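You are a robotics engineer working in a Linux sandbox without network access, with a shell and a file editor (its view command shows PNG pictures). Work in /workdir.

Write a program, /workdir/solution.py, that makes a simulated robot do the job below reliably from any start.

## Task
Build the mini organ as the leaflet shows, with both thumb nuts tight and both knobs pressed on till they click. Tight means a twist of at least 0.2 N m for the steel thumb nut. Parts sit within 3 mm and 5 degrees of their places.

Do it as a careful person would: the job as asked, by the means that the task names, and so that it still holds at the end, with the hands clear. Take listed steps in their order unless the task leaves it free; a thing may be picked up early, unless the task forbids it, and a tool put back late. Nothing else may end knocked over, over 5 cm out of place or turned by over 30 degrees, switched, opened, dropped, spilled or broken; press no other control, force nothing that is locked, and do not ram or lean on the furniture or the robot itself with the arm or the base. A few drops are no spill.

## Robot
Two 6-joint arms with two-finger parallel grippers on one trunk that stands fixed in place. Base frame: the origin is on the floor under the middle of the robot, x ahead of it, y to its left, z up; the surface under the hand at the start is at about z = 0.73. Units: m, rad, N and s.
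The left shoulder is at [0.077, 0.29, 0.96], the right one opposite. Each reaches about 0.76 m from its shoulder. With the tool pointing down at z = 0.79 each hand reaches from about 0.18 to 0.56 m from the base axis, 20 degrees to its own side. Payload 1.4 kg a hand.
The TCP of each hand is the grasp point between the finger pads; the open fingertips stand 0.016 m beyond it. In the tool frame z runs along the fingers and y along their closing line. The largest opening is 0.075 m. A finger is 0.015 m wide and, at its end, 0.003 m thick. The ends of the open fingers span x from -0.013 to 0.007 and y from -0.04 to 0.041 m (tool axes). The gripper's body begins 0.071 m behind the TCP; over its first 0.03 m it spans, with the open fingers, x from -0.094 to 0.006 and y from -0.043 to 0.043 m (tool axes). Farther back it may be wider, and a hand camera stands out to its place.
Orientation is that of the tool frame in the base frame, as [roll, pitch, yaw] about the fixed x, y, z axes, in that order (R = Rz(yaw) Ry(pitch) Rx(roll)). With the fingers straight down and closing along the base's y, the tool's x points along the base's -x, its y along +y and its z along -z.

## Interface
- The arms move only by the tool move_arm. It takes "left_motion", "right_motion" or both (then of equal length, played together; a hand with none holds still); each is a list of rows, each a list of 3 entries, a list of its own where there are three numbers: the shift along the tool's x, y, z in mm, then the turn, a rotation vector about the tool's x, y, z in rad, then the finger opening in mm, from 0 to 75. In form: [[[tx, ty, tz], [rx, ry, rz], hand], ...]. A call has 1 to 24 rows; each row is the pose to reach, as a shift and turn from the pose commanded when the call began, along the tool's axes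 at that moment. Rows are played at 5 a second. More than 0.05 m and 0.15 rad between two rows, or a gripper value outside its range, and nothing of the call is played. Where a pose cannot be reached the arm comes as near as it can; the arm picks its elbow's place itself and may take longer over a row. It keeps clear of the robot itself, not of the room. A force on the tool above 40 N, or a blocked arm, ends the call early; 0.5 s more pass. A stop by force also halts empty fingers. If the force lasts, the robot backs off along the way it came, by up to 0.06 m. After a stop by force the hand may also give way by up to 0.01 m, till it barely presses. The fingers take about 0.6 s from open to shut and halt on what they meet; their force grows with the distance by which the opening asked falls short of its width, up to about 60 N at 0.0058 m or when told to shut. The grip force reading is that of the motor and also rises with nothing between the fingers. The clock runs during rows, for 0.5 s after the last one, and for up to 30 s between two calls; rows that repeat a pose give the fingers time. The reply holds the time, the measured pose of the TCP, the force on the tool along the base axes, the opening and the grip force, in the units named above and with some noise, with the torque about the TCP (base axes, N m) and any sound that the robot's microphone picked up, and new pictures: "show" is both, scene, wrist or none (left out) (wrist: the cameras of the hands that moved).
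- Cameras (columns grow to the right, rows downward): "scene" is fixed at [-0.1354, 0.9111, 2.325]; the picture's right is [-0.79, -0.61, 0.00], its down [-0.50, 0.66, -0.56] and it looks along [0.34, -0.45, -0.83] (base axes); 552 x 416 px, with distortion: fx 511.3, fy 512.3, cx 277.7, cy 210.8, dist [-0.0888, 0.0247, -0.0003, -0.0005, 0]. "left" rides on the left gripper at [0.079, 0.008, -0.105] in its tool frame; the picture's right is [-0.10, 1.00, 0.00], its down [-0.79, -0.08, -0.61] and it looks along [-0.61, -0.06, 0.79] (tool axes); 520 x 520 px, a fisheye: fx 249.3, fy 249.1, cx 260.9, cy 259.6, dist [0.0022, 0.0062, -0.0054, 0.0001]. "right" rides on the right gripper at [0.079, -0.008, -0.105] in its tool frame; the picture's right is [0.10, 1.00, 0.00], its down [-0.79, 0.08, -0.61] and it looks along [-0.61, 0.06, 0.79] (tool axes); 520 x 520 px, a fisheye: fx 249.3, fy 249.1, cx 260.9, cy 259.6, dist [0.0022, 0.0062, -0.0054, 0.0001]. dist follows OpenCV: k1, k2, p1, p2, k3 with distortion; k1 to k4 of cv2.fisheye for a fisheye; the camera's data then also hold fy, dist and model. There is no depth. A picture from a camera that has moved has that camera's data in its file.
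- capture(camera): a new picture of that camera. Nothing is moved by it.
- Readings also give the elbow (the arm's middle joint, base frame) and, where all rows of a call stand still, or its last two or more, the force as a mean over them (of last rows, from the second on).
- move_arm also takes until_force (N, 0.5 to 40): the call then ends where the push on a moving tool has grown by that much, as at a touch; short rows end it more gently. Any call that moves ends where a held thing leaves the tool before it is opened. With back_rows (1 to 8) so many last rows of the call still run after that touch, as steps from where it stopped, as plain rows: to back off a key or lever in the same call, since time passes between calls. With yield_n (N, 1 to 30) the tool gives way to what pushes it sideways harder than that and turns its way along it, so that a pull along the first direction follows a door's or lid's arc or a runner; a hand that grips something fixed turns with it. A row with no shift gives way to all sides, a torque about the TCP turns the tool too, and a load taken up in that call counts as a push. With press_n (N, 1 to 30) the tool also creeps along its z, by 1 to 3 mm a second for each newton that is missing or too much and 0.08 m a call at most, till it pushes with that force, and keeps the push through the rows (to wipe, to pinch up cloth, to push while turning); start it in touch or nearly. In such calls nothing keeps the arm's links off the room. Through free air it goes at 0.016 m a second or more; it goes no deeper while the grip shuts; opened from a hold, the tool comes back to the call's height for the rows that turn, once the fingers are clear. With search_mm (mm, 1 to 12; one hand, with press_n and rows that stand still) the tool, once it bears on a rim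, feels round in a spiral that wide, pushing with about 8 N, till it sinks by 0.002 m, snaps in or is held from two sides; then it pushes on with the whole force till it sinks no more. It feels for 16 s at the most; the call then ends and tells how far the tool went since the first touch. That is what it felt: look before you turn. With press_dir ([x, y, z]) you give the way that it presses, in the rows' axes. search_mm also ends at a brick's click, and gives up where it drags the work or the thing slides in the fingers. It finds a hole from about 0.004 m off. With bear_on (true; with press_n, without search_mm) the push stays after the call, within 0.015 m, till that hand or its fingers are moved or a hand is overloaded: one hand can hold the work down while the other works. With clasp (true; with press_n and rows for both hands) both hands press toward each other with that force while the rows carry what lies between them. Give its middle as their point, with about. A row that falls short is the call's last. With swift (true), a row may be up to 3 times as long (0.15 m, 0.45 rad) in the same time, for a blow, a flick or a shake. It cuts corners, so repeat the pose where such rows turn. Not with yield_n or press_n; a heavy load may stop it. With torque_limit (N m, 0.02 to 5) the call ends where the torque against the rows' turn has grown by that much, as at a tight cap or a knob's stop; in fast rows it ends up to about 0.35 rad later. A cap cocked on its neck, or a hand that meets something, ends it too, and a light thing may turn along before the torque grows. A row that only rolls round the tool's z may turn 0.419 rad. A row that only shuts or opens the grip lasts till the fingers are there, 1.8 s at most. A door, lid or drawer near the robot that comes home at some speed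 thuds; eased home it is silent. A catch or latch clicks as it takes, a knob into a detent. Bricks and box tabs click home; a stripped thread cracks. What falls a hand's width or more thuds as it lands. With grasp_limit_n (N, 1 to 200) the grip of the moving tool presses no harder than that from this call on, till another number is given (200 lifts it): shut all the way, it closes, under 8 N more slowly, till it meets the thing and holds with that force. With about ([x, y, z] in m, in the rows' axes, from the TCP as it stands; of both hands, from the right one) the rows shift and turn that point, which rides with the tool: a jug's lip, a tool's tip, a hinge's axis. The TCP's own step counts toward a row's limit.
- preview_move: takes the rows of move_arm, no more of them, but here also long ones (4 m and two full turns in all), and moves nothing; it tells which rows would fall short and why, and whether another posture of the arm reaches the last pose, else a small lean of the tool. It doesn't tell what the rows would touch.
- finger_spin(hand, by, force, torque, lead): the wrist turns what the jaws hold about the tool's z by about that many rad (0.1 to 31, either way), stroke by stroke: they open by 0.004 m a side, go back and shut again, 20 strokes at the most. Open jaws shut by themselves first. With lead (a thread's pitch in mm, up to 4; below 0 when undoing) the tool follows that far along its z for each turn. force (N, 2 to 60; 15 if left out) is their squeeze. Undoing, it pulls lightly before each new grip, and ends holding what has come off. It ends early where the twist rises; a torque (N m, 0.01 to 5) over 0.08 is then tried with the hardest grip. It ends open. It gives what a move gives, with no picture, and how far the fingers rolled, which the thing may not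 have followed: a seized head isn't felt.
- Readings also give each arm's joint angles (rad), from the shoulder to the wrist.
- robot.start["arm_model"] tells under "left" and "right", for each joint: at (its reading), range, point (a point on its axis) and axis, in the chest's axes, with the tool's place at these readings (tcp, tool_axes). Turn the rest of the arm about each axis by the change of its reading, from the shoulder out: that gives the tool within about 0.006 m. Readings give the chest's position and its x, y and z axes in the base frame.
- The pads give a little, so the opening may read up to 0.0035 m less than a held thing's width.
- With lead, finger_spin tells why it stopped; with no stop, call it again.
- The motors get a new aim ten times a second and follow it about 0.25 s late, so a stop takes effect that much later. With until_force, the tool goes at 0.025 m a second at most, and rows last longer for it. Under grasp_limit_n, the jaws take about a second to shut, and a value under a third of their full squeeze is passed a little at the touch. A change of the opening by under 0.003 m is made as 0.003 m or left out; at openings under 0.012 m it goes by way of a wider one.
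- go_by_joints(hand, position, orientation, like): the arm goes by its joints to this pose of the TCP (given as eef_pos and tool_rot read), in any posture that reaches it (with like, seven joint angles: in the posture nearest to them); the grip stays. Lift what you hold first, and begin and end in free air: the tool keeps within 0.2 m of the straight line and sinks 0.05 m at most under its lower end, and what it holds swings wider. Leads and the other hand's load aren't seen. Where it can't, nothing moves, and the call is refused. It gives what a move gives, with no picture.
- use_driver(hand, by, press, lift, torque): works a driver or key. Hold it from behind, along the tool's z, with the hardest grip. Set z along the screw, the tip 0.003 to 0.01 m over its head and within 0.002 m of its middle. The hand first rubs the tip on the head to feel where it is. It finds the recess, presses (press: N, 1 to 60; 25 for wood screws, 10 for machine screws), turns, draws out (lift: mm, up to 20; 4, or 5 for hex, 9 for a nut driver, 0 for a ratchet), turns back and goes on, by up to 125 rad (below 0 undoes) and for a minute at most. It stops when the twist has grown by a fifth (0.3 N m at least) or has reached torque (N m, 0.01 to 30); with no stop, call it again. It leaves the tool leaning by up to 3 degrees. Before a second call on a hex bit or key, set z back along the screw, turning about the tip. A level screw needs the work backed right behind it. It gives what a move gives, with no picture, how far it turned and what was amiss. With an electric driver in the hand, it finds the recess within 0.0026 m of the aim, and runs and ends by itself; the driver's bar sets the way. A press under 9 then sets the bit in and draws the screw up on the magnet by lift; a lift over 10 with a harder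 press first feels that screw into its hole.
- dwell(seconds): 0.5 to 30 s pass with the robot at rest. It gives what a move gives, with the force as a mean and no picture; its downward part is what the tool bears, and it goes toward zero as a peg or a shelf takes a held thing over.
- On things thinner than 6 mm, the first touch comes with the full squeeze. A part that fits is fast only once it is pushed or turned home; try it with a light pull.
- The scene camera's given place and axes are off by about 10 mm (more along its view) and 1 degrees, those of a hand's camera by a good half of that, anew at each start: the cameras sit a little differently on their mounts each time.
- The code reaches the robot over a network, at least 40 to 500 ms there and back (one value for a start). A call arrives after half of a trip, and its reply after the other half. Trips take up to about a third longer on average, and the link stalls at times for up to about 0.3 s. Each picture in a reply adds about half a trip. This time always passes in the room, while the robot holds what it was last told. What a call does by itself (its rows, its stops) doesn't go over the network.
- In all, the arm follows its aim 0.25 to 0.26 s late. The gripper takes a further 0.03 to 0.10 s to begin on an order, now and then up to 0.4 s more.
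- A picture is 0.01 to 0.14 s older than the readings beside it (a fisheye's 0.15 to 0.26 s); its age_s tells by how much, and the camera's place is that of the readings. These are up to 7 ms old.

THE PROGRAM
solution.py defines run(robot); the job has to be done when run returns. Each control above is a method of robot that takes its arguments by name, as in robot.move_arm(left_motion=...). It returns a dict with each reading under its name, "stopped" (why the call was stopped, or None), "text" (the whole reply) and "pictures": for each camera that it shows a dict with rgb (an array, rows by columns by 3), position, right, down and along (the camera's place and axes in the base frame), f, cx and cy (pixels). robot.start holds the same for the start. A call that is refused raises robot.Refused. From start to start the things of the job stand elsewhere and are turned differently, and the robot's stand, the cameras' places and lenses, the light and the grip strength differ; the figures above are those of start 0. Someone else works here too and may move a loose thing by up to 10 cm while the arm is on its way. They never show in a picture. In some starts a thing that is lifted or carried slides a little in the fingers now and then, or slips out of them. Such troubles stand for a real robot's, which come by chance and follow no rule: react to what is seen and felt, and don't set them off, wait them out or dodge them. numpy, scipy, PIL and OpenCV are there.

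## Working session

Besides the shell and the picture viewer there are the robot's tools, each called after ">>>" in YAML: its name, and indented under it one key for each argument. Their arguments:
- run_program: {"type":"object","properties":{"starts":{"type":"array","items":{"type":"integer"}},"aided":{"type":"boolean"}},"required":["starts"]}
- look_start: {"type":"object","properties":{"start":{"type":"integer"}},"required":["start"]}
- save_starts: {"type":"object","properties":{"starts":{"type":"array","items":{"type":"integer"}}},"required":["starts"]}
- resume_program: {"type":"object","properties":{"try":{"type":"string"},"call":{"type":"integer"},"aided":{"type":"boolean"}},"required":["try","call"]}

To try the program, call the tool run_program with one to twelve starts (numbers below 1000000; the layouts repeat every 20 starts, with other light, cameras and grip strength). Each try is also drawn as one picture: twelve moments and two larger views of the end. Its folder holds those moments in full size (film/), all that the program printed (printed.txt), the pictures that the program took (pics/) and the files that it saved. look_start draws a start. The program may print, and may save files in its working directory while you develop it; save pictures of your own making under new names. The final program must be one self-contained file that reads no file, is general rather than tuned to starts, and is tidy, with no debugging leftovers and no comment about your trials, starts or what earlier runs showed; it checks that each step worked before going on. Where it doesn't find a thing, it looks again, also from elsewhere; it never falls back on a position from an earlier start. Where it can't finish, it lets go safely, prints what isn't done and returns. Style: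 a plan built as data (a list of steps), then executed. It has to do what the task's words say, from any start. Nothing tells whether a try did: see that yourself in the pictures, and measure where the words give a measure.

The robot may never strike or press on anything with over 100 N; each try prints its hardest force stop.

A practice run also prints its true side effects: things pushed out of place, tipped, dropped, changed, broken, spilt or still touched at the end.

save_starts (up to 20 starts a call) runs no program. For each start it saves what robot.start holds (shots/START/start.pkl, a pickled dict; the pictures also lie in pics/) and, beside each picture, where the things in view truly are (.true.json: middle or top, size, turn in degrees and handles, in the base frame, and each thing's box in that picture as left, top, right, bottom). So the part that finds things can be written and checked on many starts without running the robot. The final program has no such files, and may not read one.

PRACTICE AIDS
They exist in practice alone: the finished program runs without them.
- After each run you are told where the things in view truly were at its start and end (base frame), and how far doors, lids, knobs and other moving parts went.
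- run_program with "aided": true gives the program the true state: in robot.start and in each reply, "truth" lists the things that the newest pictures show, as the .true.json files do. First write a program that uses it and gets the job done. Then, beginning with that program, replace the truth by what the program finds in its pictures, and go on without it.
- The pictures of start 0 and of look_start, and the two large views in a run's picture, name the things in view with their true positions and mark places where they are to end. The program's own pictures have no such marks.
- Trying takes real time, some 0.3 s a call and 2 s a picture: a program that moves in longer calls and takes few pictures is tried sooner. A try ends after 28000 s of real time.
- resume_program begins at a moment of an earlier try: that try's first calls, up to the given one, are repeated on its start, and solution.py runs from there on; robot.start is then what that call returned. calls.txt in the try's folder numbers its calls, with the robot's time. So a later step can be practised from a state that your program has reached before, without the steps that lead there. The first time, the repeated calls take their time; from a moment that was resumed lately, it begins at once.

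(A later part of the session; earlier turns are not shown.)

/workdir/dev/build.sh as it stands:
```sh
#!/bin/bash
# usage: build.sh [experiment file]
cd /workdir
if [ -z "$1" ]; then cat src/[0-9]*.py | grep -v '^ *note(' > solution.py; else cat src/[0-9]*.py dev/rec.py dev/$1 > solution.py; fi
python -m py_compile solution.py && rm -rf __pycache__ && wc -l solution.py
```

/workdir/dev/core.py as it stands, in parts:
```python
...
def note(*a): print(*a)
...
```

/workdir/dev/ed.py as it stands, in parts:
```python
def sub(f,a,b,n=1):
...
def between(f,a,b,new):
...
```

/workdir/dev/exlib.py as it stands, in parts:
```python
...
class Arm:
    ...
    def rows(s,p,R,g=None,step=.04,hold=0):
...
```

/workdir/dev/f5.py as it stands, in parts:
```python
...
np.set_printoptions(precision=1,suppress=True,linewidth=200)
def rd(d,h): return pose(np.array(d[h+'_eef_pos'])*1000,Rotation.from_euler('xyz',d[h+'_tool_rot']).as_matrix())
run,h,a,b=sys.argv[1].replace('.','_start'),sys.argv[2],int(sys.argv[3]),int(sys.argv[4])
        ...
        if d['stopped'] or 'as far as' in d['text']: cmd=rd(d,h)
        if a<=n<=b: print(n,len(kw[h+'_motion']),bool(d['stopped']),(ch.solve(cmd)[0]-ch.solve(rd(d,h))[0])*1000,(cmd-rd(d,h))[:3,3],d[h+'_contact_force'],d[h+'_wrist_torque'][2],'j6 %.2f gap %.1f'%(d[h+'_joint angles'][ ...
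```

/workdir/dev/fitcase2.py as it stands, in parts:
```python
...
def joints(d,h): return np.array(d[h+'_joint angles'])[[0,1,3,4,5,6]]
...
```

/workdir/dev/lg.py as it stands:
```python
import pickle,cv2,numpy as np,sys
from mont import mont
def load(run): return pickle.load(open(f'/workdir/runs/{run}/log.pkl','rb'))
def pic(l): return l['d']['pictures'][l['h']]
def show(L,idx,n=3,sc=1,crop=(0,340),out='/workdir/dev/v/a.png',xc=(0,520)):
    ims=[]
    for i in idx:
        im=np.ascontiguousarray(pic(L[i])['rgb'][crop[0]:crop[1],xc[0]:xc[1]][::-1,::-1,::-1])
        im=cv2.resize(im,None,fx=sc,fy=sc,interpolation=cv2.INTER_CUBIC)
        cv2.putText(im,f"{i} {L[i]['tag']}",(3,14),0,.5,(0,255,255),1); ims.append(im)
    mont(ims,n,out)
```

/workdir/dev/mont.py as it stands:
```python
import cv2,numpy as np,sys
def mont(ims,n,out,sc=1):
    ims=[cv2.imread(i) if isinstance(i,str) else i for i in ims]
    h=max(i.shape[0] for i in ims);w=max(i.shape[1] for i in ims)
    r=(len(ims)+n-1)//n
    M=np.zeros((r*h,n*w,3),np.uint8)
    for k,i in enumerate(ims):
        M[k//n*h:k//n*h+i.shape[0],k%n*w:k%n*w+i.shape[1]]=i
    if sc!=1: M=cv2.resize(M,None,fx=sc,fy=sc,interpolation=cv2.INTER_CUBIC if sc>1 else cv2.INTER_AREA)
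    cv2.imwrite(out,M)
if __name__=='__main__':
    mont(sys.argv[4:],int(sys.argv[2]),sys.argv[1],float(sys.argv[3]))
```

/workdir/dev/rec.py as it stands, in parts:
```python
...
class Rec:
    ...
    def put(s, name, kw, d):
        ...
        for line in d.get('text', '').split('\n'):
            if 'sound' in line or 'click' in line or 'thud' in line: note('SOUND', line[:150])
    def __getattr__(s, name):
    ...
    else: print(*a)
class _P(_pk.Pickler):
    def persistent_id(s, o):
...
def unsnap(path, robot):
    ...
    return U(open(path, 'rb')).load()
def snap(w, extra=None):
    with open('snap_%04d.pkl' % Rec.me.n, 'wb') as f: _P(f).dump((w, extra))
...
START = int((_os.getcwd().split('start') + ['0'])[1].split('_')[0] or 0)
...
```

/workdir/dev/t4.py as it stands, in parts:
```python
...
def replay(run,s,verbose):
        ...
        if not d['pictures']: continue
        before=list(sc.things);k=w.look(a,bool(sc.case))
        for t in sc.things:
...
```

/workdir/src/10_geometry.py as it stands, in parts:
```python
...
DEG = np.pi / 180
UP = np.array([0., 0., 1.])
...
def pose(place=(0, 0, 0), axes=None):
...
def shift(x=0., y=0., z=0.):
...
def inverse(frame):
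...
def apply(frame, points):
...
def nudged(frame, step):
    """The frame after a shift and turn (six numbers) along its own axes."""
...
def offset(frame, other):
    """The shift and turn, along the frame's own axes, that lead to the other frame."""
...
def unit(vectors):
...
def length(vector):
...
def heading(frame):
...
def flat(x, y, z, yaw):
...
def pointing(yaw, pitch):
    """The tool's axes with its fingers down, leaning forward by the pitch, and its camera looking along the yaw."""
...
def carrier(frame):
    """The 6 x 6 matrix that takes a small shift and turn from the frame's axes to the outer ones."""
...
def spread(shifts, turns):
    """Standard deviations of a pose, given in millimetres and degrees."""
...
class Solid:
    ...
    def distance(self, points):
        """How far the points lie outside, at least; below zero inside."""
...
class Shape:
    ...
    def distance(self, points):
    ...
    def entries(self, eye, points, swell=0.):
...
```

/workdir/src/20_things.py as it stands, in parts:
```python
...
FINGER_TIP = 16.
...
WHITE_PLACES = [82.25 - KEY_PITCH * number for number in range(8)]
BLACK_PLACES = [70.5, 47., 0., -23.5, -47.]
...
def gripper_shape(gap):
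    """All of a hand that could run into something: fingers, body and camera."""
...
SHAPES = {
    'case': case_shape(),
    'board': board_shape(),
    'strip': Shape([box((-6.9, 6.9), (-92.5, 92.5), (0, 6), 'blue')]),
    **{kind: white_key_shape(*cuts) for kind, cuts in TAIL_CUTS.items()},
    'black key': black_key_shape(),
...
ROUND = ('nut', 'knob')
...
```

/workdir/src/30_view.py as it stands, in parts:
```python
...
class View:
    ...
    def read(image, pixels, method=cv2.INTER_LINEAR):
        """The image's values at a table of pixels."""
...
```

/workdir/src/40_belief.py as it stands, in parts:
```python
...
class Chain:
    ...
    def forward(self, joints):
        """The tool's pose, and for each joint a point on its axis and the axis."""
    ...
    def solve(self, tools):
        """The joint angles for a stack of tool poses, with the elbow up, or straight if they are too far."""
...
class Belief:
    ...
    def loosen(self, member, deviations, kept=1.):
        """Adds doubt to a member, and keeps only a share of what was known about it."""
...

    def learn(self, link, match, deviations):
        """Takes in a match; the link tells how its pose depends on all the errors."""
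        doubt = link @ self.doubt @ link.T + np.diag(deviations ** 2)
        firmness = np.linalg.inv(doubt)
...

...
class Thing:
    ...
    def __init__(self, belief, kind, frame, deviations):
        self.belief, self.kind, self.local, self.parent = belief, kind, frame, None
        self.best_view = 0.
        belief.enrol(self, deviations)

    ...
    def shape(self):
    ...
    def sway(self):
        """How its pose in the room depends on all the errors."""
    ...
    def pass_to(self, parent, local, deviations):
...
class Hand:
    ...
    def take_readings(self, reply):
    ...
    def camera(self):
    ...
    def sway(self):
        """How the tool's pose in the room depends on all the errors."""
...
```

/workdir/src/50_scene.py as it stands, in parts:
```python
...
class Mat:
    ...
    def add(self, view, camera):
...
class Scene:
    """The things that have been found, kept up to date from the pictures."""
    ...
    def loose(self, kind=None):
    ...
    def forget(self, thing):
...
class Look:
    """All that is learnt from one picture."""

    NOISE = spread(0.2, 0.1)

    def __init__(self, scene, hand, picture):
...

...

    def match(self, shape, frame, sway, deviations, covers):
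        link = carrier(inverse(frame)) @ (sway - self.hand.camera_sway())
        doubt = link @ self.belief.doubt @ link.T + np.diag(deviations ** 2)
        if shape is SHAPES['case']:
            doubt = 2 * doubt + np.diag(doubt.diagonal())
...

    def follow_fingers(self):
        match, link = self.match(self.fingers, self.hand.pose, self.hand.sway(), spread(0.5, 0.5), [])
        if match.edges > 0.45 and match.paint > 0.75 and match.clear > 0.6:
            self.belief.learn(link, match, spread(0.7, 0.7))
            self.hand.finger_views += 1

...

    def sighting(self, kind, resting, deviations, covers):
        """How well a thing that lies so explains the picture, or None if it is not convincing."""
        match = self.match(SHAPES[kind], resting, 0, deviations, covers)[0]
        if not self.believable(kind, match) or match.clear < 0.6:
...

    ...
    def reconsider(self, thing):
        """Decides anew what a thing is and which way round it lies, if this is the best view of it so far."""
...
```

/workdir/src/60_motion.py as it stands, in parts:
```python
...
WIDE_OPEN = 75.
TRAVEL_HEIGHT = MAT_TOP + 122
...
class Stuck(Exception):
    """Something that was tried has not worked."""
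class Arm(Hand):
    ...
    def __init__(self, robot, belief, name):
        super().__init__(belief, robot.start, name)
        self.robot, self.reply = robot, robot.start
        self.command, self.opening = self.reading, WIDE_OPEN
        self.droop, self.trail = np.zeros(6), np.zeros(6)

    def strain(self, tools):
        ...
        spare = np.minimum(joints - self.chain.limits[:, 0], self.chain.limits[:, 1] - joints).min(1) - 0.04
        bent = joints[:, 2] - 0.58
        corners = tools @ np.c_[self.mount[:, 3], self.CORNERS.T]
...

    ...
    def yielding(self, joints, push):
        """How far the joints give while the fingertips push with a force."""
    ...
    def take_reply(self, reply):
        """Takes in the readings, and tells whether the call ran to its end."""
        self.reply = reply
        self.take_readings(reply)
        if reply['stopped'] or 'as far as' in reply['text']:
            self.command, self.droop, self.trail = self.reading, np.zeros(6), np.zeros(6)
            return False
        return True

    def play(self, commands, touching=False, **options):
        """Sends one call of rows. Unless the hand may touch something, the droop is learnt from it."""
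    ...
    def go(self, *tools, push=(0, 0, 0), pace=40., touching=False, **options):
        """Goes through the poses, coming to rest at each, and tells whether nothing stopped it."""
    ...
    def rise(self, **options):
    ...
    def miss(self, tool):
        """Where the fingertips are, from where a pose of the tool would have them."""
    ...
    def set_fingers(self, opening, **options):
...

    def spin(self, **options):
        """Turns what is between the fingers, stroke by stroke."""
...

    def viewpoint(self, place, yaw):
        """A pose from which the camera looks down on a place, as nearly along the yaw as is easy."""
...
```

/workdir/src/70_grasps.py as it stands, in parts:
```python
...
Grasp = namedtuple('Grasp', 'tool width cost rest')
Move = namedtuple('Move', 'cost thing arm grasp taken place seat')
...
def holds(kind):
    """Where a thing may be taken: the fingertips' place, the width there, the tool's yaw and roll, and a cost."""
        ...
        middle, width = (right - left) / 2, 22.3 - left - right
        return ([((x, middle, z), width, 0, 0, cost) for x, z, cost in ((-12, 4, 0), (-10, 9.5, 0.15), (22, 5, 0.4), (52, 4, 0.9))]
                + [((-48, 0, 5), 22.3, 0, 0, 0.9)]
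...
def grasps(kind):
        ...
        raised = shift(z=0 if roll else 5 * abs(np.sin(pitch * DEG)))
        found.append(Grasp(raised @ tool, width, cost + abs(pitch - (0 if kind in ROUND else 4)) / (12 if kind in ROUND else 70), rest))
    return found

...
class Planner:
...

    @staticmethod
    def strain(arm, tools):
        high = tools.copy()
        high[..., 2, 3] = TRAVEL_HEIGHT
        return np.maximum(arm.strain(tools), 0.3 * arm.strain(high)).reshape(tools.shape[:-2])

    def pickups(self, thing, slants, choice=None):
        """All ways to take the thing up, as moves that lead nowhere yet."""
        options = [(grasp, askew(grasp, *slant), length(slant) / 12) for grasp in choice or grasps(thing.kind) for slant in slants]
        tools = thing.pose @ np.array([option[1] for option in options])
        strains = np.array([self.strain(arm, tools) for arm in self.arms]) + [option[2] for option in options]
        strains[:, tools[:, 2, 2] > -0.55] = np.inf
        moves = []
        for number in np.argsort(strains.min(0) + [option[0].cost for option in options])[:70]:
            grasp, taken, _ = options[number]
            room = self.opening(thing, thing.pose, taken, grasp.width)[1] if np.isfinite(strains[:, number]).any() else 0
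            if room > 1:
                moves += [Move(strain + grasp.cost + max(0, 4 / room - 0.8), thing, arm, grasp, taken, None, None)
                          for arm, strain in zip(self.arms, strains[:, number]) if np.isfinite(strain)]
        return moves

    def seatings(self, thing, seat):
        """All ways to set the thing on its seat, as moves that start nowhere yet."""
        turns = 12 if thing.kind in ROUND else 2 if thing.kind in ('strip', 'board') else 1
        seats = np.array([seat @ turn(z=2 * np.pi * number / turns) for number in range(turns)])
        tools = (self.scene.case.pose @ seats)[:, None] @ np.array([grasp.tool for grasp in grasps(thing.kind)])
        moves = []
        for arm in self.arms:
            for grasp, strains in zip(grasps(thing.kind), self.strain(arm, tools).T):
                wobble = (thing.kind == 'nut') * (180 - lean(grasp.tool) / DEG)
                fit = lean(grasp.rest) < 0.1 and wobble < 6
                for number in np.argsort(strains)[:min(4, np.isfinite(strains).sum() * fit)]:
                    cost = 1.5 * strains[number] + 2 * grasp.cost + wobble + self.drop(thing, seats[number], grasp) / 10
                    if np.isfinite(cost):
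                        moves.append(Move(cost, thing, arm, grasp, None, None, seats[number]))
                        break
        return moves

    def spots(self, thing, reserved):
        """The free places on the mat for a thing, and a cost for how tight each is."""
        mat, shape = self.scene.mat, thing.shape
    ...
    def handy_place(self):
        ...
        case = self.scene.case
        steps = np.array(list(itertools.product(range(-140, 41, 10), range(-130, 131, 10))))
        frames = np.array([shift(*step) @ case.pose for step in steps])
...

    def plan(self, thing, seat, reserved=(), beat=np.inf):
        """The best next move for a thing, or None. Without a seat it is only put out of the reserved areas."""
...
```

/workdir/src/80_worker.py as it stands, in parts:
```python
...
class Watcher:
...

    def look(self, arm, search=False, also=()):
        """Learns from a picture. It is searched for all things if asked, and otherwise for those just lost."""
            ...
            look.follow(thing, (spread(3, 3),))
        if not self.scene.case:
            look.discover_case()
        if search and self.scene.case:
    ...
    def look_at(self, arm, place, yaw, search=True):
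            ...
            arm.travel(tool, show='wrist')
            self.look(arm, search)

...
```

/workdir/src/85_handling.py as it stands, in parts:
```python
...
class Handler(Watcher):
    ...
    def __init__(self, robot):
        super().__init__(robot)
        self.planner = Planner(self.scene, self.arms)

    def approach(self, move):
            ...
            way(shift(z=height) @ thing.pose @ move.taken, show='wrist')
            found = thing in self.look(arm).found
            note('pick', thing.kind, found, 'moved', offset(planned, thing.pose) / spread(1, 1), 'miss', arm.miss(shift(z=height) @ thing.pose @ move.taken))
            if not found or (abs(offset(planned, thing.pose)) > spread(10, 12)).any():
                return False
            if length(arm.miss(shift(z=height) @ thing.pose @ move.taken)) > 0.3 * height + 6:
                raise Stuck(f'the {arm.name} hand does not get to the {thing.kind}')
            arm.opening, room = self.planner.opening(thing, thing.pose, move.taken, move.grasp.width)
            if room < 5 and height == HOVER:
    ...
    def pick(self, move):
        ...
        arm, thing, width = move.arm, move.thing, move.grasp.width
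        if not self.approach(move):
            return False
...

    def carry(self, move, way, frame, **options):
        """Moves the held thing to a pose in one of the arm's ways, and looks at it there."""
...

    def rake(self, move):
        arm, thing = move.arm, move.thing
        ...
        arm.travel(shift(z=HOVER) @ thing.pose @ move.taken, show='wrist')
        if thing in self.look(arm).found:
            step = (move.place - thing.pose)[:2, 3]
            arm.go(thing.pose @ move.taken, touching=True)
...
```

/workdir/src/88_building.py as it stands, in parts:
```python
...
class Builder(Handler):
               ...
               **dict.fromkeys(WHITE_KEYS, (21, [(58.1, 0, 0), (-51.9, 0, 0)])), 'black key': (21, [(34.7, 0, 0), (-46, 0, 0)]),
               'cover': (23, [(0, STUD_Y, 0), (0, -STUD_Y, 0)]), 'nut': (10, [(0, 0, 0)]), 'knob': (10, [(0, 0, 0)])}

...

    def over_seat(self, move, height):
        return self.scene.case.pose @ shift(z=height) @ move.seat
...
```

```bash
cd /workdir/dev; sed -n 71,94p ../src/10_geometry.py; cat > e1.py <<'E'
from ed import *
# belief
sub('40','''    def learn(self, link, match, deviations):
        """Takes in a match; the link tells how its pose depends on all the errors."""
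        doubt = link @ self.doubt @ link.T + np.diag(deviations ** 2)''','''    def learn(self, link, match, noise):
        """Takes in a match; the link tells how its pose depends on all the errors."""
        doubt = link @ self.doubt @ link.T + noise''')
sub('40',"        self.best_view = 0.\n","        self.best_view, self.failed_grasps = 0., []\n")
# look
sub('50',"    NOISE = spread(0.2, 0.1)\n","    NOISE = np.diag(spread(0.2, 0.1) ** 2)\n")
sub('50','''    def match(self, shape, frame, sway, deviations, covers):''','''    def noise(self, thing):
        """The covariance of a match's own error. A small round thing tells little about its distance and its tilt."""
        if thing.kind not in ROUND:
            return self.NOISE
        top = shift(z=12)
        sight = unit((inverse(thing.pose @ top) @ self.hand.camera)[:3, 3])
        return self.NOISE + carrier(top) @ block_diag(5 ** 2 * np.outer(sight, sight), (4 * DEG) ** 2 * np.eye(3)) @ carrier(top).T

    def match(self, shape, frame, sway, noise, covers):''')
sub('50',"        doubt = link @ self.belief.doubt @ link.T + np.diag(deviations ** 2)\n","        doubt = link @ self.belief.doubt @ link.T + noise\n")
sub('50',"self.hand.sway(), spread(0.5, 0.5), [])","self.hand.sway(), np.diag(spread(0.5, 0.5) ** 2), [])")
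sub('50',"self.belief.learn(link, match, spread(0.7, 0.7))","self.belief.learn(link, match, np.diag(spread(0.7, 0.7) ** 2))")
sub('50',"self.match(SHAPES[kind], resting, 0, deviations, covers)[0]","self.match(SHAPES[kind], resting, 0, np.diag(deviations ** 2), covers)[0]")
between('50','''    @staticmethod
    def believable''','''    def sighting(''','''    @staticmethod
    def believable(kind, match):
        edges, paint = {'black key': (0.35, 0.55), 'board': (0.42, 0.35), 'case': (0.45, 0.45), 'nut': (0.55, 0.35)}.get(kind, (0.5, 0.5))
        return match.visible and match.edges > edges and match.paint > paint and match.surprise < 5

    def follow(self, thing, slips=(spread((5, 5, 0.3), (0.3, 0.3, 4)),)):
        """Looks for a thing where it is expected, then as if it had slipped. None if it is out of sight."""
        covers, noise = self.covers(thing), self.noise(thing)
        least = 0.15 if self.scene.case in (thing, thing.parent) else 0.3
        for slip in (np.zeros(6), *slips):
            match, link = self.match(thing.shape, thing.pose, thing.sway(), noise + np.diag(slip ** 2), covers)
            if not slip.any() and (not match.visible or match.shown < least):
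                return None
            self.matches.setdefault(thing, match)
            if self.believable(thing.kind, match) and (match.shown > 1.5 * least or not slip.any()):
                self.belief.loosen(thing, 3 * slip)
                self.belief.learn(link, match, noise)
                self.matches[thing] = match
                self.found.add(thing)
                return True
        return False

    def follow_all(self, target):
        """Follows the case, the target and what is held or lies near, and forgets the things that are plainly gone."""
        eye, case = self.hand.camera[:3, 3], self.scene.case
        if case:
            self.follow(case)
        for thing in self.scene.things:
            if thing.parent is self.hand and thing is not case:
                self.belief.loosen(thing, spread((0.15, 0.15, 0.6), 0.3) if thing.kind in ROUND else spread(0.5, 0.5))
                self.follow(thing, (spread((1.5, 1.5, 3), 3), spread(5, 8)))
            elif thing.parent is case and thing.kind == 'cover' and thing is not target:
                self.follow(thing, (spread(0.5, 0.3),))
        for thing in sorted(self.scene.loose(), key=lambda thing: length(thing.pose[:3, 3] - eye)):
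            sight = eye - thing.pose[:3, 3]
            if thing is target or length(sight) < 420 and unit(sight)[2] > 0.5:
                found = self.follow(thing)
                if found:
                    self.reconsider(thing)
                elif found is False and self.matches[thing].shown > 0.8 and self.matches[thing].detail > 0.6 * thing.best_view:
                    self.scene.forget(thing)
        if target and target.parent is case:
            self.follow(target, (spread(3, 3),))

''')
# motion
sub('60',"bent = joints[:, 2] - 0.58","bent = joints[:, 2] - 0.61")
sub('60',"        self.robot, self.reply = robot, robot.start\n","        self.robot, self.reply, self.sounds = robot, robot.start, ''\n")
sub('60','''        self.reply = reply
        self.take_readings(reply)
        if reply['stopped'] or 'as far as' in reply['text']:
            self.command, self.droop, self.trail = self.reading, np.zeros(6), np.zeros(6)
''','''        self.reply = reply
        self.sounds += str(reply.get('heard', ''))
        self.take_readings(reply)
        if reply['stopped'] or 'as far as' in reply['text']:
            self.command, self.trail, self.reply = self.reading, np.zeros(6), dict(reply, pictures={})
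''')
between('60','''    def spin(self''','''    def viewpoint''','''    def sweep(self, tools, push=(0, 0, 0), **options):
        """Lets the fingers come to their opening, then goes through poses close to each other without a rest."""
        aims = [joints + self.droop + self.yielding(joints, push) for joints in map(self.joints_for, tools)]
        commands = [self.chain.forward(joints)[0] for joints in aims]
        return self.play([self.command, *commands, commands[-1]], touching=True, swift=True, **options)

    @property
    def twist(self):
        """The torque with which the hand turns something clockwise, in N m."""
        return self.reply[self.name + '_wrist_torque'][2]

    def picture(self):
        """The picture that came with the last move, or else a new one."""
        if self.name not in self.reply['pictures']:
            self.play([self.command], touching=True)
            return self.robot.capture(camera=self.name)['pictures'][self.name]
        return self.reply['pictures'][self.name]

''')
# grasps
sub('70',"((-12, 4, 0), (-10, 9.5, 0.15), (22, 5, 0.4), (52, 4, 0.9))","((-12, 4, 0), (-2, 4, 0.1), (-8, 9.5, 0.15), (22, 5, 0.4), (52, 4, 0.9))")
sub('70','''        found.append(Grasp(raised @ tool, width, cost + abs(pitch - (0 if kind in ROUND else 4)) / (12 if kind in ROUND else 70), rest))
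''','''        cost += abs(pitch) / 12 if kind in ROUND else abs(pitch - 4) / 70
        if all(gripper_shape(round(width + 2)).distance(apply(inverse(raised @ tool @ shift(x)), SHAPES[kind].points)).min() > 0 for x in (-2, 2)):
            found.append(Grasp(raised @ tool, width, cost, rest))
''')
sub('70','''        strains = np.array([self.strain(arm, tools) for arm in self.arms]) + [option[2] for option in options]
''','''        strains = np.array([self.strain(arm, tools) for arm in self.arms]) + [option[2] for option in options]
        for failed in thing.failed_grasps:
            strains += 3 / (1 + (((tools - thing.pose @ failed) * (2, 2, 2, 1 / 15)) ** 2).sum((1, 2)))
''')
sub('70',"range(-140, 41, 10)","range(-140, 1, 10)")
# watcher
between('80','''    def look(self''','''        if not self.scene.case:
            look.discover_case''','''    def look(self, arm, target=None, search=False):
        """Learns from a picture. It is searched for all things if asked, and otherwise for those just lost."""
        look, known = Look(self.scene, arm, arm.picture()), len(self.scene.things)
        if arm.finger_views < 6 and arm.gap > WIDE_OPEN - 2:
            look.follow_fingers()
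        look.follow_all(target)
''')
sub('80',"            self.look(arm, search)","            self.look(arm, search=search)")
# handling
sub('85',"found = thing in self.look(arm).found","found = thing in self.look(arm, thing).found")
sub('85','''            if not found or (abs(offset(planned, thing.pose)) > spread(10, 12)).any():
                return False
            if length(arm.miss(shift(z=height) @ thing.pose @ move.taken)) > 0.3 * height + 6:
                raise Stuck(f'the {arm.name} hand does not get to the {thing.kind}')
''','''            astray = length(arm.miss(shift(z=height) @ thing.pose @ move.taken)) > 0.3 * height + 6
            if not found or astray or (abs(offset(planned, thing.pose)) > spread(10, 12)).any():
                return False
''')
between('85','''        if not self.approach(move):''','''    def carry(''','''        if self.approach(move):
            arm.set_fingers(0, grasp_limit_n=self.GRIPS.get(thing.kind, 55))
            error = offset(arm.pose @ shift(z=FINGER_TIP), thing.pose @ move.taken @ shift(z=FINGER_TIP))
            note('shut', error / spread(1, 1), 'gap %.1f of %.1f' % (arm.gap, width), arm.reply[arm.name + '_grip_force'])
            if -4 < arm.gap - width < 2:
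                slid = nudged(shift(z=FINGER_TIP), error * (1, 0, 1, 0, 1, 0)) @ shift(z=-FINGER_TIP)
                thing.pass_to(arm, slid @ inverse(move.grasp.tool), spread((0.7, 0.7, 1), 1))
                self.last_move = move
                return True
            arm.set_fingers(max(arm.gap, width) + 7)
            self.belief.loosen(thing, Scene.FLAT)
        note('PICK FAILED', thing.kind)
        arm.rise()
        thing.best_view = 0.
        thing.failed_grasps.append(move.taken)
        if len(thing.failed_grasps) > 3 and thing in self.scene.loose():
            self.scene.forget(thing)
        return False

''')
sub('85',"        self.planner = Planner(self.scene, self.arms)\n","        self.planner, self.last_move = Planner(self.scene, self.arms), None\n")
sub('85',"        if thing in self.look(arm).found:\n","        if thing in self.look(arm, thing).found:\n")
sub('85','''    def rake(self, move):''','''    def free_hands(self):
        """Puts down what is still held, and raises both hands."""
        move = self.last_move
        if move and move.thing.parent is move.arm and move.thing in self.scene.things:
            self.put(self.planner.plan_put([move._replace(cost=0)], [], []) or move)
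        for arm in self.arms:
            if arm.pose[2, 3] < TRAVEL_HEIGHT - 15:
                arm.set_fingers(arm.gap + 6)
                arm.rise()

    def rake(self, move):''')
between('70','''    def plan(self, thing''',None,'''    def plan_put(self, pickups, seatings, reserved):
        """The best of the pickups with a free spot to end at, from which the thing can be taken on; or None."""
        thing = pickups[0].thing
        frames, costs = self.spots(thing, list(reserved))
        if not len(frames):
            return None
        first, numbers = self.cheapest_at(pickups, frames)
        onward = seatings or [Move(grasp.cost, thing, arm, grasp, None, None, None) for arm in self.arms for grasp in grasps(thing.kind)]
        costs += first + self.cheapest_at(onward, frames)[0].clip(0, 12) + self.DETOUR
        costs += sum(np.linalg.norm((frames - end.pose)[:, :2, 3], axis=1) for end in (thing, self.scene.case)) / 1500
        best = costs.argmin()
        return pickups[numbers[best]]._replace(cost=costs[best], place=frames[best]) if np.isfinite(costs[best]) else None

    def plan(self, thing, seat, reserved=(), beat=np.inf):
        """The best next move for a thing, or None. Without a seat it is only put out of the reserved areas."""
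        pickups = self.pickups(thing, self.SLANTS[:1])
        if min((move.cost for move in pickups), default=9) > 2.5:
            pickups += self.pickups(thing, self.SLANTS[1:])
        seatings = [] if seat is None else self.seatings(thing, seat)
        moves = [pickup._replace(cost=pickup.cost + seating.cost, seat=seating.seat) for pickup in pickups for seating in seatings
                 if pickup.arm is seating.arm and pickup.grasp is seating.grasp]
        least = min((move.cost for move in pickups), default=np.inf) + min((move.cost for move in seatings), default=0)
        if least + self.DETOUR < min([move.cost for move in moves] + [beat]) and (seatings or seat is None):
            moves.append(self.plan_put(pickups, seatings, reserved))
        return min((move for move in moves if move and move.cost < beat), key=lambda move: move.cost, default=None)


''')
# building
sub('88',"'nut': (10, [(0, 0, 0)]), 'knob': (10, [(0, 0, 0)])}","'nut': (8, [(0, 0, 0)]), 'knob': (9.5, [(0, 0, 0)])}\n    # Where a part is aimed, from its seat, each time that it has not gone on.\n    AIMS = [(0, 0), (0, 0), (1.1, 0), (-1.1, 0), (0, 1.1), (0, -1.1)]")
between('88','''    def over_seat(''',None,'''    def over_seat(self, move, height, aim=(0, 0)):
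        return self.scene.case.pose @ shift(*aim, height) @ move.seat

    def misfit(self, move):
        """Where the thing's holes are, from their places on the seat, along the axes of the case."""
        return apply(inverse(self.scene.case.pose) @ move.thing.pose - move.seat, self.ENTRIES[move.thing.kind][1])

    def line_up(self, move, aim):
        """Brings the held thing just over its pins."""
        arm, entry = move.arm, self.ENTRIES[move.thing.kind][0]
        self.carry(move, arm.travel, self.over_seat(move, entry + 28))
        if (abs(self.slide(move)) > spread((12, 5, 7), 10)).any():
            raise Stuck(f'the {move.thing.kind} has slid in the fingers')
        for height in (4, 3, 2.5, 2):
            self.carry(move, arm.go, self.over_seat(move, entry + height, aim))
            if abs(self.misfit(move)[:, :2] - aim).max() < (0.8 if move.thing.kind in ROUND else 1.1):
                break

    def lower(self, move, aim):
        """Lowers the held thing onto its pins, and tells whether it went down."""
        entry, drop = self.ENTRIES[move.thing.kind][0], min(self.planner.drop(move.thing, move.seat, move.grasp), 7)
        for height in [entry - 7] * (entry > 15) + [drop - 1]:
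            self.carry(move, move.arm.go, self.over_seat(move, height, aim), touching=True)
            if self.misfit(move)[:, 2].max() > max(height, 0) + (5 if move.thing.kind == 'knob' else 3.2):
                return False
        return True

    def set_on(self, kind, seat, goes_on):
        """Fetches a thing and brings it over its seat till it goes on. It is still held afterwards."""
        move = self.fetch(kind, seat)
        for aim in self.AIMS:
            self.line_up(move, aim)
            if goes_on(move, aim):
                return move
            note('NOT ON', kind, self.misfit(move))
        raise Stuck(f'the {kind} does not go on')

    def let_go(self, move):
        move.thing.pass_to(self.scene.case, move.seat, spread((0.5, 0.5, 1.5), 0.7))
        move.arm.set_fingers(move.grasp.width + 4)

    def sits(self, move):
        """Raises the hand, and tells whether the thing is seen on its seat."""
        move.arm.rise(show='wrist')
        found = move.thing in self.look(move.arm, move.thing).found
        note('SEATED', move.thing.kind, found, offset(move.seat, move.thing.local) / spread(1, 1))
        return found and abs(self.misfit(move)).max() < 2

    def press(self, move, force):
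        """Presses on top of a thing that has been let go, with the fingers shut."""
        arm, tool = move.arm, self.over_seat(move, 0) @ move.grasp.tool
        tips = apply(move.grasp.tool, (0, 0, FINGER_TIP))
        depth = 60 * (1 - move.thing.shape.entries(tips + 60 * UP, tips[None]).min().clip(0, 1))
        arm.set_fingers(0)
        arm.go(shift(z=depth + 12) @ tool, show='wrist')
        self.look(arm)
        arm.go(shift(z=depth) @ tool, touching=True)
        arm.go(shift(z=depth) @ tool, push=-force * UP)
        arm.go(shift(z=depth) @ tool, touching=True)
        move.thing.pass_to(self.scene.case, move.seat, spread((0.5, 0.5, 1.5), 0.7))

    def insert(self, kind, seat):
        move = self.set_on(kind, seat, self.lower)
        self.let_go(move)
        if not self.sits(move):
            self.press(move, 4)
            self.sits(move)

    def press_on(self, kind, seat):
        move = self.set_on(kind, seat, self.lower)
        arm, tool = move.arm, self.over_seat(move, 0) @ inverse(move.thing.local)
        arm.sounds = ''
        for force in (17, 26):
            if 'snap' not in arm.sounds:
                arm.go(tool, push=-force * UP)
                note('pushed', arm.reply[arm.name + '_contact_force'], arm.sounds)
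        arm.go(tool, push=-UP)
        self.let_go(move)
        self.sits(move)
        if 'snap' not in arm.sounds:
            self.press(move, 24)
            self.sits(move)

    STROKE = 1.5

    def roll(self, move, wrist, height, aim=(0, 0), **options):
        """Turns the hand about the stud till its last joint stands at an angle."""
        arm, nut = move.arm, move.thing
        held = nut.local if nut.parent is arm else inverse(move.grasp.tool)
        angles = np.linspace(0, wrist - arm.joints[5], 2 + int(abs(wrist - arm.joints[5]) / ROLL_STEP))
        axis = flat(*self.over_seat(move, height, aim)[:3, 3], heading(arm.pose) + np.pi)
        done = arm.sweep([axis @ pointing(angle, 0) @ shift(*-held[:3, 3]) for angle in angles[1:]], **options)
        note('roll', done, 'j6 %.2f' % arm.joints[5], 'twist %.2f' % arm.twist, 'F', arm.reply[arm.name + '_contact_force'], 'at', apply(inverse(self.scene.case.pose) @ arm.pose, held[:3, 3]) - move.seat[:3, 3], 'gap %.1f' % arm.gap, arm.reply[arm.name + '_grip_force'])
        return done

    def start_thread(self, move, aim):
        """Sets the held nut on its stud, turns it back and forth, and tells whether it then holds against a light pull."""
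        arm = move.arm
        self.carry(move, arm.go, self.over_seat(move, 5, aim), touching=True)
        self.carry(move, arm.go, self.over_seat(move, 5, aim), push=-2.5 * UP)
        for wrist in (self.STROKE, -self.STROKE):
            self.roll(move, wrist, 5, aim, push=-2.5 * UP, torque_limit=0.2, show='wrist')
            self.look(arm)
            note('nut at', self.misfit(move))
        before = self.misfit(move)[0, 2]
        self.roll(move, arm.joints[5], before + 9, show='wrist')
        self.look(arm)
        after = self.misfit(move)[0, 2]
        note('PULL', before, after)
        self.roll(move, arm.joints[5], before - 4)
        return True

    def run_down(self, move):
        """Turns the nut stroke by stroke till it resists."""
        arm, nut = move.arm, move.thing
        nut.pass_to(self.scene.case, shift(z=self.misfit(move)[0, 2]) @ move.seat, spread((0.3, 0.3, 2), 0.5))
        for _ in range(24):
            arm.opening = move.grasp.width + 14
            self.roll(move, self.STROKE, 1.5 + 0.6 * self.misfit(move)[0, 2].clip(0, 7), show='wrist')
            self.belief.loosen(nut, spread((0, 0, 1), 0))
            look = self.look(arm, nut)
            note('NUT', [t.kind for t in look.found if t.parent or t.kind == 'case'], self.misfit(move), self.scene.case.pose[:2, 3], heading(self.scene.case.pose) / DEG)
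            arm.opening = 0
            if not self.roll(move, -self.STROKE, 0.6 * self.misfit(move)[0, 2].clip(0, 7), grasp_limit_n=NUT_GRIP, torque_limit=0.2) or arm.twist > 0.15:
                if self.tighten(move):
                    return

    def tighten(self, move):
        arm = move.arm
        for _ in range(14):
            self.roll(move, arm.joints[5] - 0.065, 0, push=-8 * UP, grasp_limit_n=55)
            if arm.twist > 0.55:
                break
        tight = arm.twist > 0.3
        self.roll(move, arm.joints[5], 0)
        return tight

    def screw_on(self, kind, seat):
        move = self.set_on(kind, seat, self.start_thread)
        self.run_down(move)
        self.let_go(move)
        self.sits(move)


''')
sub('/workdir/dev/rec.py',"if 'sound' in line or 'click' in line or 'thud' in line","if 'heard' in line")
sub('/workdir/dev/t4.py',"w.look(a,bool(sc.case))","w.look(a,search=bool(sc.case))")
E
python e1.py; cat > x3.py <<'E'
ROLL_STEP={1:.3,12:.14,14:.3,0:.3,4:.2,5:.3,6:.3}.get(START%20,.3);NUT_GRIP={1:10,12:20,14:20,0:35,4:10,5:15,6:15}.get(START%20,15)
KEYS=[(k,shift(-14.1,WHITE_PLACES[n],20)) for k,ns in (('C/F key',(0,3)),('D/G/A key',(1,4,5)),('E/B key',(2,6)),('high C key',(7,))) for n in ns]+[('black key',shift(9.3,y,20)) for y in BLACK_PLACES]
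def experiment(r):
    w = Builder(r); w.survey(); snap(w);w.bring_near();snap(w)
    B=('board',shift(72,0,16.2));S=('strip',shift(-29,0,12));C=('cover',shift(61.2,0,42.8));N=[('nut',shift(61.2,s*106,54.8)) for s in(1,-1)];K=[('knob',shift(72,s*35,56.6)) for s in (1,-1)]
    steps={2:[C],3:KEYS[5:8]+[C],18:KEYS[5:8]+[C],15:[C],7:[B,S]+KEYS[:8]}.get(START%20,[C]+N[::1 if START%2 else -1])
    for k,s in steps:
        for _ in range(2):
            if r.t>430: return
            try: {'nut':w.screw_on,'knob':w.press_on}.get(k,w.insert)(k,s);break
            except Stuck as e: note('STUCK',e);w.free_hands()
        snap(w)
E
./build.sh x3.py; python - <<'E'
from core import *
for k in SHAPES: t=time.time();print(k,len(holds(k))*18,len(grasps(k)),'%.1f'%(time.time()-t))
E
cat p2.py | head -40
```

```text
def lean(frame):
    return float(np.arccos(np.clip(frame[2, 2], -1, 1)))


def flat(x, y, z, yaw):
    return shift(x, y, z) @ turn(z=yaw)


def pointing(yaw, pitch):
    """The tool's axes with its fingers down, leaning forward by the pitch, and its camera looking along the yaw."""
    return turn(z=yaw) @ turn(y=np.pi - pitch)


def carrier(frame):
    """The 6 x 6 matrix that takes a small shift and turn from the frame's axes to the outer ones."""
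    axes = frame[:3, :3]
    return np.block([[axes, np.cross(frame[:3, 3], axes.T).T], [np.zeros((3, 3)), axes]])


def spread(shifts, turns):
    """Standard deviations of a pose, given in millimetres and degrees."""
    return np.r_[np.broadcast_to(shifts, 3), np.broadcast_to(turns, 3) * DEG]


2017 solution.py
case 234 198 0.2
board 36 36 0.0
strip 90 90 0.0
C/F key 180 171 0.1
D/G/A key 180 171 0.1
E/B key 180 171 0.1
high C key 180 180 0.1
black key 54 54 0.0
cover 252 250 0.1
nut 108 108 0.0
knob 108 108 0.0
from p1 import *
def job(s):
    w=pickle.load(open('w/%d.pkl'%s,'rb'));sc=w.scene;p=Planner(sc,w.arms);t0=time.time();pl=p.handy_place()
    out='%d case %s -> %s (%.1f):'%(s,sc.case.pose[:2,3].round(),pl[:2,3].round(),p.reach_cost(pl[None])[0])
    for t in p.in_the_way(sc.case,pl):
        m=p.plan(t,None,[p.swept(sc.case,pl)]);out+=' %s %s'%(t.kind,m and desc(m))
        if m: t.local=m.place
    m=p.plan_pull(pl);out+=' pull %s'%(m and desc(m));sc.case.local=pl;n=0;tot=0
    for kind,seat in STEPS:
        o=' | '+kind[:3];worst=0
        for _ in range(4):
            best=None
            for t in sc.loose(kind): best=p.plan(t,seat,beat=best.cost if best else np.inf) or best
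            if not best and sc.loose(kind) and _==0 and (m:=p.plan_rake(sc.loose(kind)[0])):
                o+=' RAKE %s->%s %s'%(m.thing.pose[:2,3].round(),m.place[:2,3].round(),[t.kind for t in p.in_the_way(m.thing,m.place)]);m.thing.local=m.place;worst=9;continue
            if not best: worst=99;o+=' NONE(%s,%d)'%([t.pose[:2,3].round().tolist() for t in sc.loose(kind)],len(p.seatings(sc.loose(kind)[0],seat)) if sc.loose(kind) else 0);break
            o+=' '+desc(best);n+=1;worst=max(worst,best.cost-2*(best.place is not None)+9*(_>1))
            if best.place is None: best.thing.parent=sc.case;best.thing.local=best.seat;break
            best.thing.local=best.place
        if worst>2.5: out+=o
    return out+' moves %d %.0fs'%(n,time.time()-t0)
if __name__=='__main__':
    import multiprocessing as mp
    for o in mp.Pool(2).imap(job,[int(s) for s in sys.argv[1:]]): print(o,flush=True)
```

```bash
cd /workdir/dev; cat > mock.py <<'E'
"""smoke test without pictures: mock.py run snap"""
from core import *
import types
exec(open('rec.py').read().split('class _P')[1].join(['import pickle as _pk\nclass _P','']).split('def snap')[0])
np.set_printoptions(precision=1,suppress=True,linewidth=200)
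class Mock:
    class Refused(Exception): pass
    def __init__(s): s.t=0;s.n=0;s.turned=0
    def attach(s,w): s.w=w;s.d=dict(w.arms[0].reply);s.cmd={a.name:a.command for a in w.arms}
    def capture(s,camera): return dict(pictures={camera:None})
    def move_arm(s,**kw):
        h='left' if 'left_motion' in kw else 'right';a=s.w.arms[h=='right'];rows=kw[h+'_motion'];assert 1<=len(rows)<=24,len(rows)
        P=[s.cmd[h]]+[nudged(s.cmd[h],np.r_[r[0],r[1]]) for r in rows];k=3 if kw.get('swift') else 1
        for p,q in zip(P,P[1:]): o=offset(p,q);assert length(o[:3])<=50*k and length(o[3:])<=.15*k,(o,kw.keys())
        assert 0<=rows[-1][2]<=75
        s.cmd[h]=c=P[-1];j=a.chain.solve(c)[0];s.t+=.2*len(rows)+1;s.n+=1;gap=rows[-1][2]
        fr=sys._getframe()
        while fr and 'move' not in fr.f_locals: fr=fr.f_back
        if gap==0 and fr: gap=fr.f_locals['move'].grasp.width-1
        if kw.get('torque_limit'): s.turned+=1
        if gap>60: s.turned=0
        s.d=dict(s.d,stopped=None,text='',pictures={h:None} if kw.get('show') else {},t=s.t,heard='snap' if s.n%2 else '',**{h+'_eef_pos':c[:3,3]/1000,h+'_tool_rot':Rotation.from_matrix(c[:3,:3]).as_euler('xyz'),h+'_finger_gap':gap/1000,h+'_joint angles':np.insert(j,2,0),h+'_wrist_torque':[0,0,.6*(s.turned>5)]})
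        return s.d
def _look(self,arm,target=None,search=False): arm.picture();return types.SimpleNamespace(found=set(self.scene.things),matches={})
Watcher.look=_look
def world(path):
    r=Mock();w,_=unsnap(path,r);r.attach(w);w.last_move=None
    for a in w.arms: a.sounds=''
    for t in w.scene.things: t.failed_grasps=[]
    return r,w
if __name__=='__main__':
    r,w=world(sorted(glob.glob('/workdir/runs/%s/snap*'%sys.argv[1].replace('.','_start')))[0]);START=int(sys.argv[3])
    exec(open(sys.argv[2]).read());snap=lambda *a:0;w.survey=lambda:0;Builder=lambda r:w
    experiment(r);print('done',r.n,r.t)
E
python mock.py 011.1 x3.py 1 | tail -32 | cut -c1-150; python mock.py 011.2 x3.py 2 | tail -3
```

```text
shut [-0.1  0.3 -0.4 -0.1  0.  -0. ] gap 5.0 of 6.0 0.0
pulled [-19.2  -7.    0.3] [ 3.9 -1.5 -0. ] [1.4, -0.2, 0.0]
case at [354.4  57.3 738. ] -0.12713866237435414
pick case True moved [0. 0. 0. 0. 0. 0.] miss [-0.1  0.5 -1.1]
pick case True moved [0. 0. 0. 0. 0. 0.] miss [-0.3 -1.1 -0.3]
shut [-0.1 -0.1 -0.3  0.1  0.  -0. ] gap 22.2 of 23.2 0.0
pulled [24.4  9.2  1.1] [-1.5 -4.4 -0.8] [1.4, -0.2, 0.0]
case at [397.9  77.  738. ] -0.26958057476128916
pick case True moved [0. 0. 0. 0. 0. 0.] miss [-0.5  1.  -2.4]
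pick case True moved [0. 0. 0. 0. 0. 0.] miss [-0.9  0.1 -0.9]
shut [-0.3 -0.  -0.3  0.  -0.1 -0. ] gap 5.0 of 6.0 0.0
pulled [-19.9  -5.5  -0.3] [ 4.1 -1.2 -0.1] [1.4, -0.2, 0.0]
case at [353.4  59.3 738. ] -0.11941032511494168
PLAN ('cover', [467.0, -209.0], 'right', 'cost 0.9', [0.0, 0.0, 4.0], 'pitch 20', False)
pick cover True moved [0. 0. 0. 0. 0. 0.] miss [-1.   0.3 -4.8]
pick cover True moved [0. 0. 0. 0. 0. 0.] miss [-0.4 -1.  -1. ]
shut [-0.  -0.2 -0.3  0.   0.1  0. ] gap 57.5 of 58.5 0.1
carry TT [-0.  -0.1  0.3 -0.1  0.   0. ] at [ 2.2  0.9 52.7  0.1 -0.4 -0.3]
carry TT [-0.  -0.1  0.3 -0.1  0.   0. ] at [-1.5  0.  25.3  0.1  0.2  0.3]
carry TT [-0.  -0.1  0.3 -0.1  0.   0. ] at [ 2.   0.5 27.1  0.1 -0.4 -0.2]
carry TT [-0.  -0.1  0.3 -0.1  0.   0. ] at [-0.8 -0.6 24.4  0.1  0.2  0.1]
carry TT [-0.  -0.1  0.3 -0.1  0.   0. ] at [ 0.5 -1.4 15.3 -0.2 -0.1 -0.2]
carry TT [-0.  -0.1  0.3 -0.1  0.   0. ] at [-0.6 -0.3 -1.6  0.1  0.2 -0. ]
SEATED cover True [0. 0. 0. 0. 0. 0.]
PLAN ('nut', [250.0, 253.0], 'left', 'cost 0.0', [0.0, 0.0, 4.0], 'pitch 0', False)
pick nut True moved [0. 0. 0. 0. 0. 0.] miss [-0.1  0.4 -0.7]
pick nut True moved [0. 0. 0. 0. 0. 0.] miss [-0.6 -0.4 -0.2]
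shut [-0.3 -0.3  0.1  0.1 -0.1 -0.1] gap 23.0 of 24.0 0.0
carry TT [-0.2  0.3 -0.1  0.1  0.1  0. ] at [ 0.  -0.3 37.2 -0.1 -0.1  0.1]
carry TT [-0.2  0.3 -0.1  0.1  0.1  0. ] at [-0.8 -0.2 11.   0.   0.2  0.1]
carry TT [-0.2  0.3 -0.1  0.1  0.1  0. ] at [ 0.5 -0.   4.5  0.  -0.  -0. ]
carry TT [-0.2  0.3 -0.1  0.1  0.1  0. ] at [ 2.5 -1.1 -0.9 -0.4 -0.5 -0.1]
PLAN None
STUCK the way for the cover cannot be cleared
done 56 149.0Traceback (most recent call last):
  File "/workdir/dev/mock.py", line 34, in <module>
    experiment(r);print('done',r.n,r.t)
    ~~~~~~~~~~^^^
  File "<string>", line 10, in experiment
  File "/workdir/src/88_building.py", line 215, in screw_on
    move = self.set_on(kind, seat, self.start_thread)
  File "/workdir/src/88_building.py", line 109, in set_on
    if goes_on(move, aim):
       ~~~~~~~^^^^^^^^^^^
  File "/workdir/src/88_building.py", line 178, in start_thread
    self.roll(move, wrist, 5, aim, push=-2.5 * UP, torque_limit=0.2, show='wrist')
    ~~~~~~~~~^^^^^^^^^^^^^^^^^^^^^^^^^^^^^^^^^^^^^^^^^^^^^^^^^^^^^^^^^^^^^^^^^^^^^
  File "/workdir/src/88_building.py", line 166, in roll
    angles = np.linspace(0, wrist - arm.joints[5], 2 + int(abs(wrist - arm.joints[5]) / ROLL_STEP))
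                                                                                        ^^^^^^^^^
NameError: name 'ROLL_STEP' is not defined
```

```bash
cd /workdir/dev; sed -i 's/snap=lambda \*a:0;/import core;[setattr(core,k,v) for k,v in list(globals().items()) if k.isupper()];snap=lambda *a:0;/' mock.py; python mock.py 011.1 x3.py 1 2>&1| tail -12 | cut -c1-150; python mock.py 011.2 x3.py 2 | grep -v "pick\|shut\|carry"
```

```text
NUT ['case', 'nut', 'nut', 'cover'] [[-0.   0.  -0.3]] [353.4  59.3] -0.11941032511494168
roll True j6 -1.32 twist 0.00 F [1.4, -0.2, 0.0] at [2.5 0.2 2.8] gap 23.0 0.0
roll True j6 1.33 twist 0.00 F [1.4, -0.2, 0.0] at [-1.  -1.6  4.7] gap 38.0 0.0
NUT ['case', 'nut', 'nut', 'cover'] [[-0.   0.  -0.3]] [353.4  59.3] -0.11941032511494168
roll True j6 -1.32 twist 0.00 F [1.4, -0.2, 0.0] at [2.5 0.2 2.8] gap 23.0 0.0
roll True j6 1.33 twist 0.00 F [1.4, -0.2, 0.0] at [-1.  -1.6  4.7] gap 38.0 0.0
NUT ['case', 'nut', 'nut', 'cover'] [[-0.   0.  -0.3]] [353.4  59.3] -0.11941032511494168
roll True j6 -1.32 twist 0.60 F [1.4, -0.2, 0.0] at [2.4 0.2 2.7] gap 23.0 0.0
roll True j6 -1.38 twist 0.60 F [1.4, -0.2, 0.0] at [-15.2   9.3 -24.6] gap 23.0 0.0
roll True j6 -1.37 twist 0.60 F [1.4, -0.2, 0.0] at [0.  0.1 0.7] gap 23.0 0.0
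SEATED nut True [0. 0. 0. 0. 0. 0.]
done 107 281.79999999999995
handy [406.7  -8.7] from [536.7  21.3]
PLAN ('strip', [385.0, 7.0], 'right', 'cost 4.1', [0.0, 0.0, 1.0], 'pitch 5', [480.0, -332.0])
pulled [-24.   -1.9   0.3] [ 4.6 -0.2 -0.2] [0.6, -0.2, -0.7]
case at [383.6 -12.  738. ] -0.03395701923776877
pulled [35.2  9.8  7. ] [-2.1 -7.1  0.8] [0.5, 0.7, -0.4]
case at [442.9   0.4 738. ] -0.11524386180019153
pulled [-26.2 -12.1   0.6] [-5.3  2.5  0.7] [0.5, 0.7, -0.4]
case at [381.9 -19.4 738. ] -0.21778996064741946
PLAN None
PLAN None
RAKE [ 537.1 -264.1]
PLAN ('board', [505.0, -224.0], 'right', 'cost 3.2', [0.0, 0.0, 10.0], 'pitch 30', [528.0, -8.0])
PLAN None
STUCK the way for the cover cannot be cleared
PLAN None
PLAN None
RAKE [ 537.1 -264.1]
PLAN None
STUCK the way for the cover cannot be cleared
done 56 149.0
```

```bash
cd /workdir/dev; sed -i 's/steps={2:\[C\],3:KEYS\[5:8\]+\[C\],18:KEYS\[5:8\]+\[C\],15:\[C\],/steps={3:KEYS[5:8],18:KEYS[5:8],/' x3.py; ./build.sh x3.py
```

```text
2017 solution.py
```

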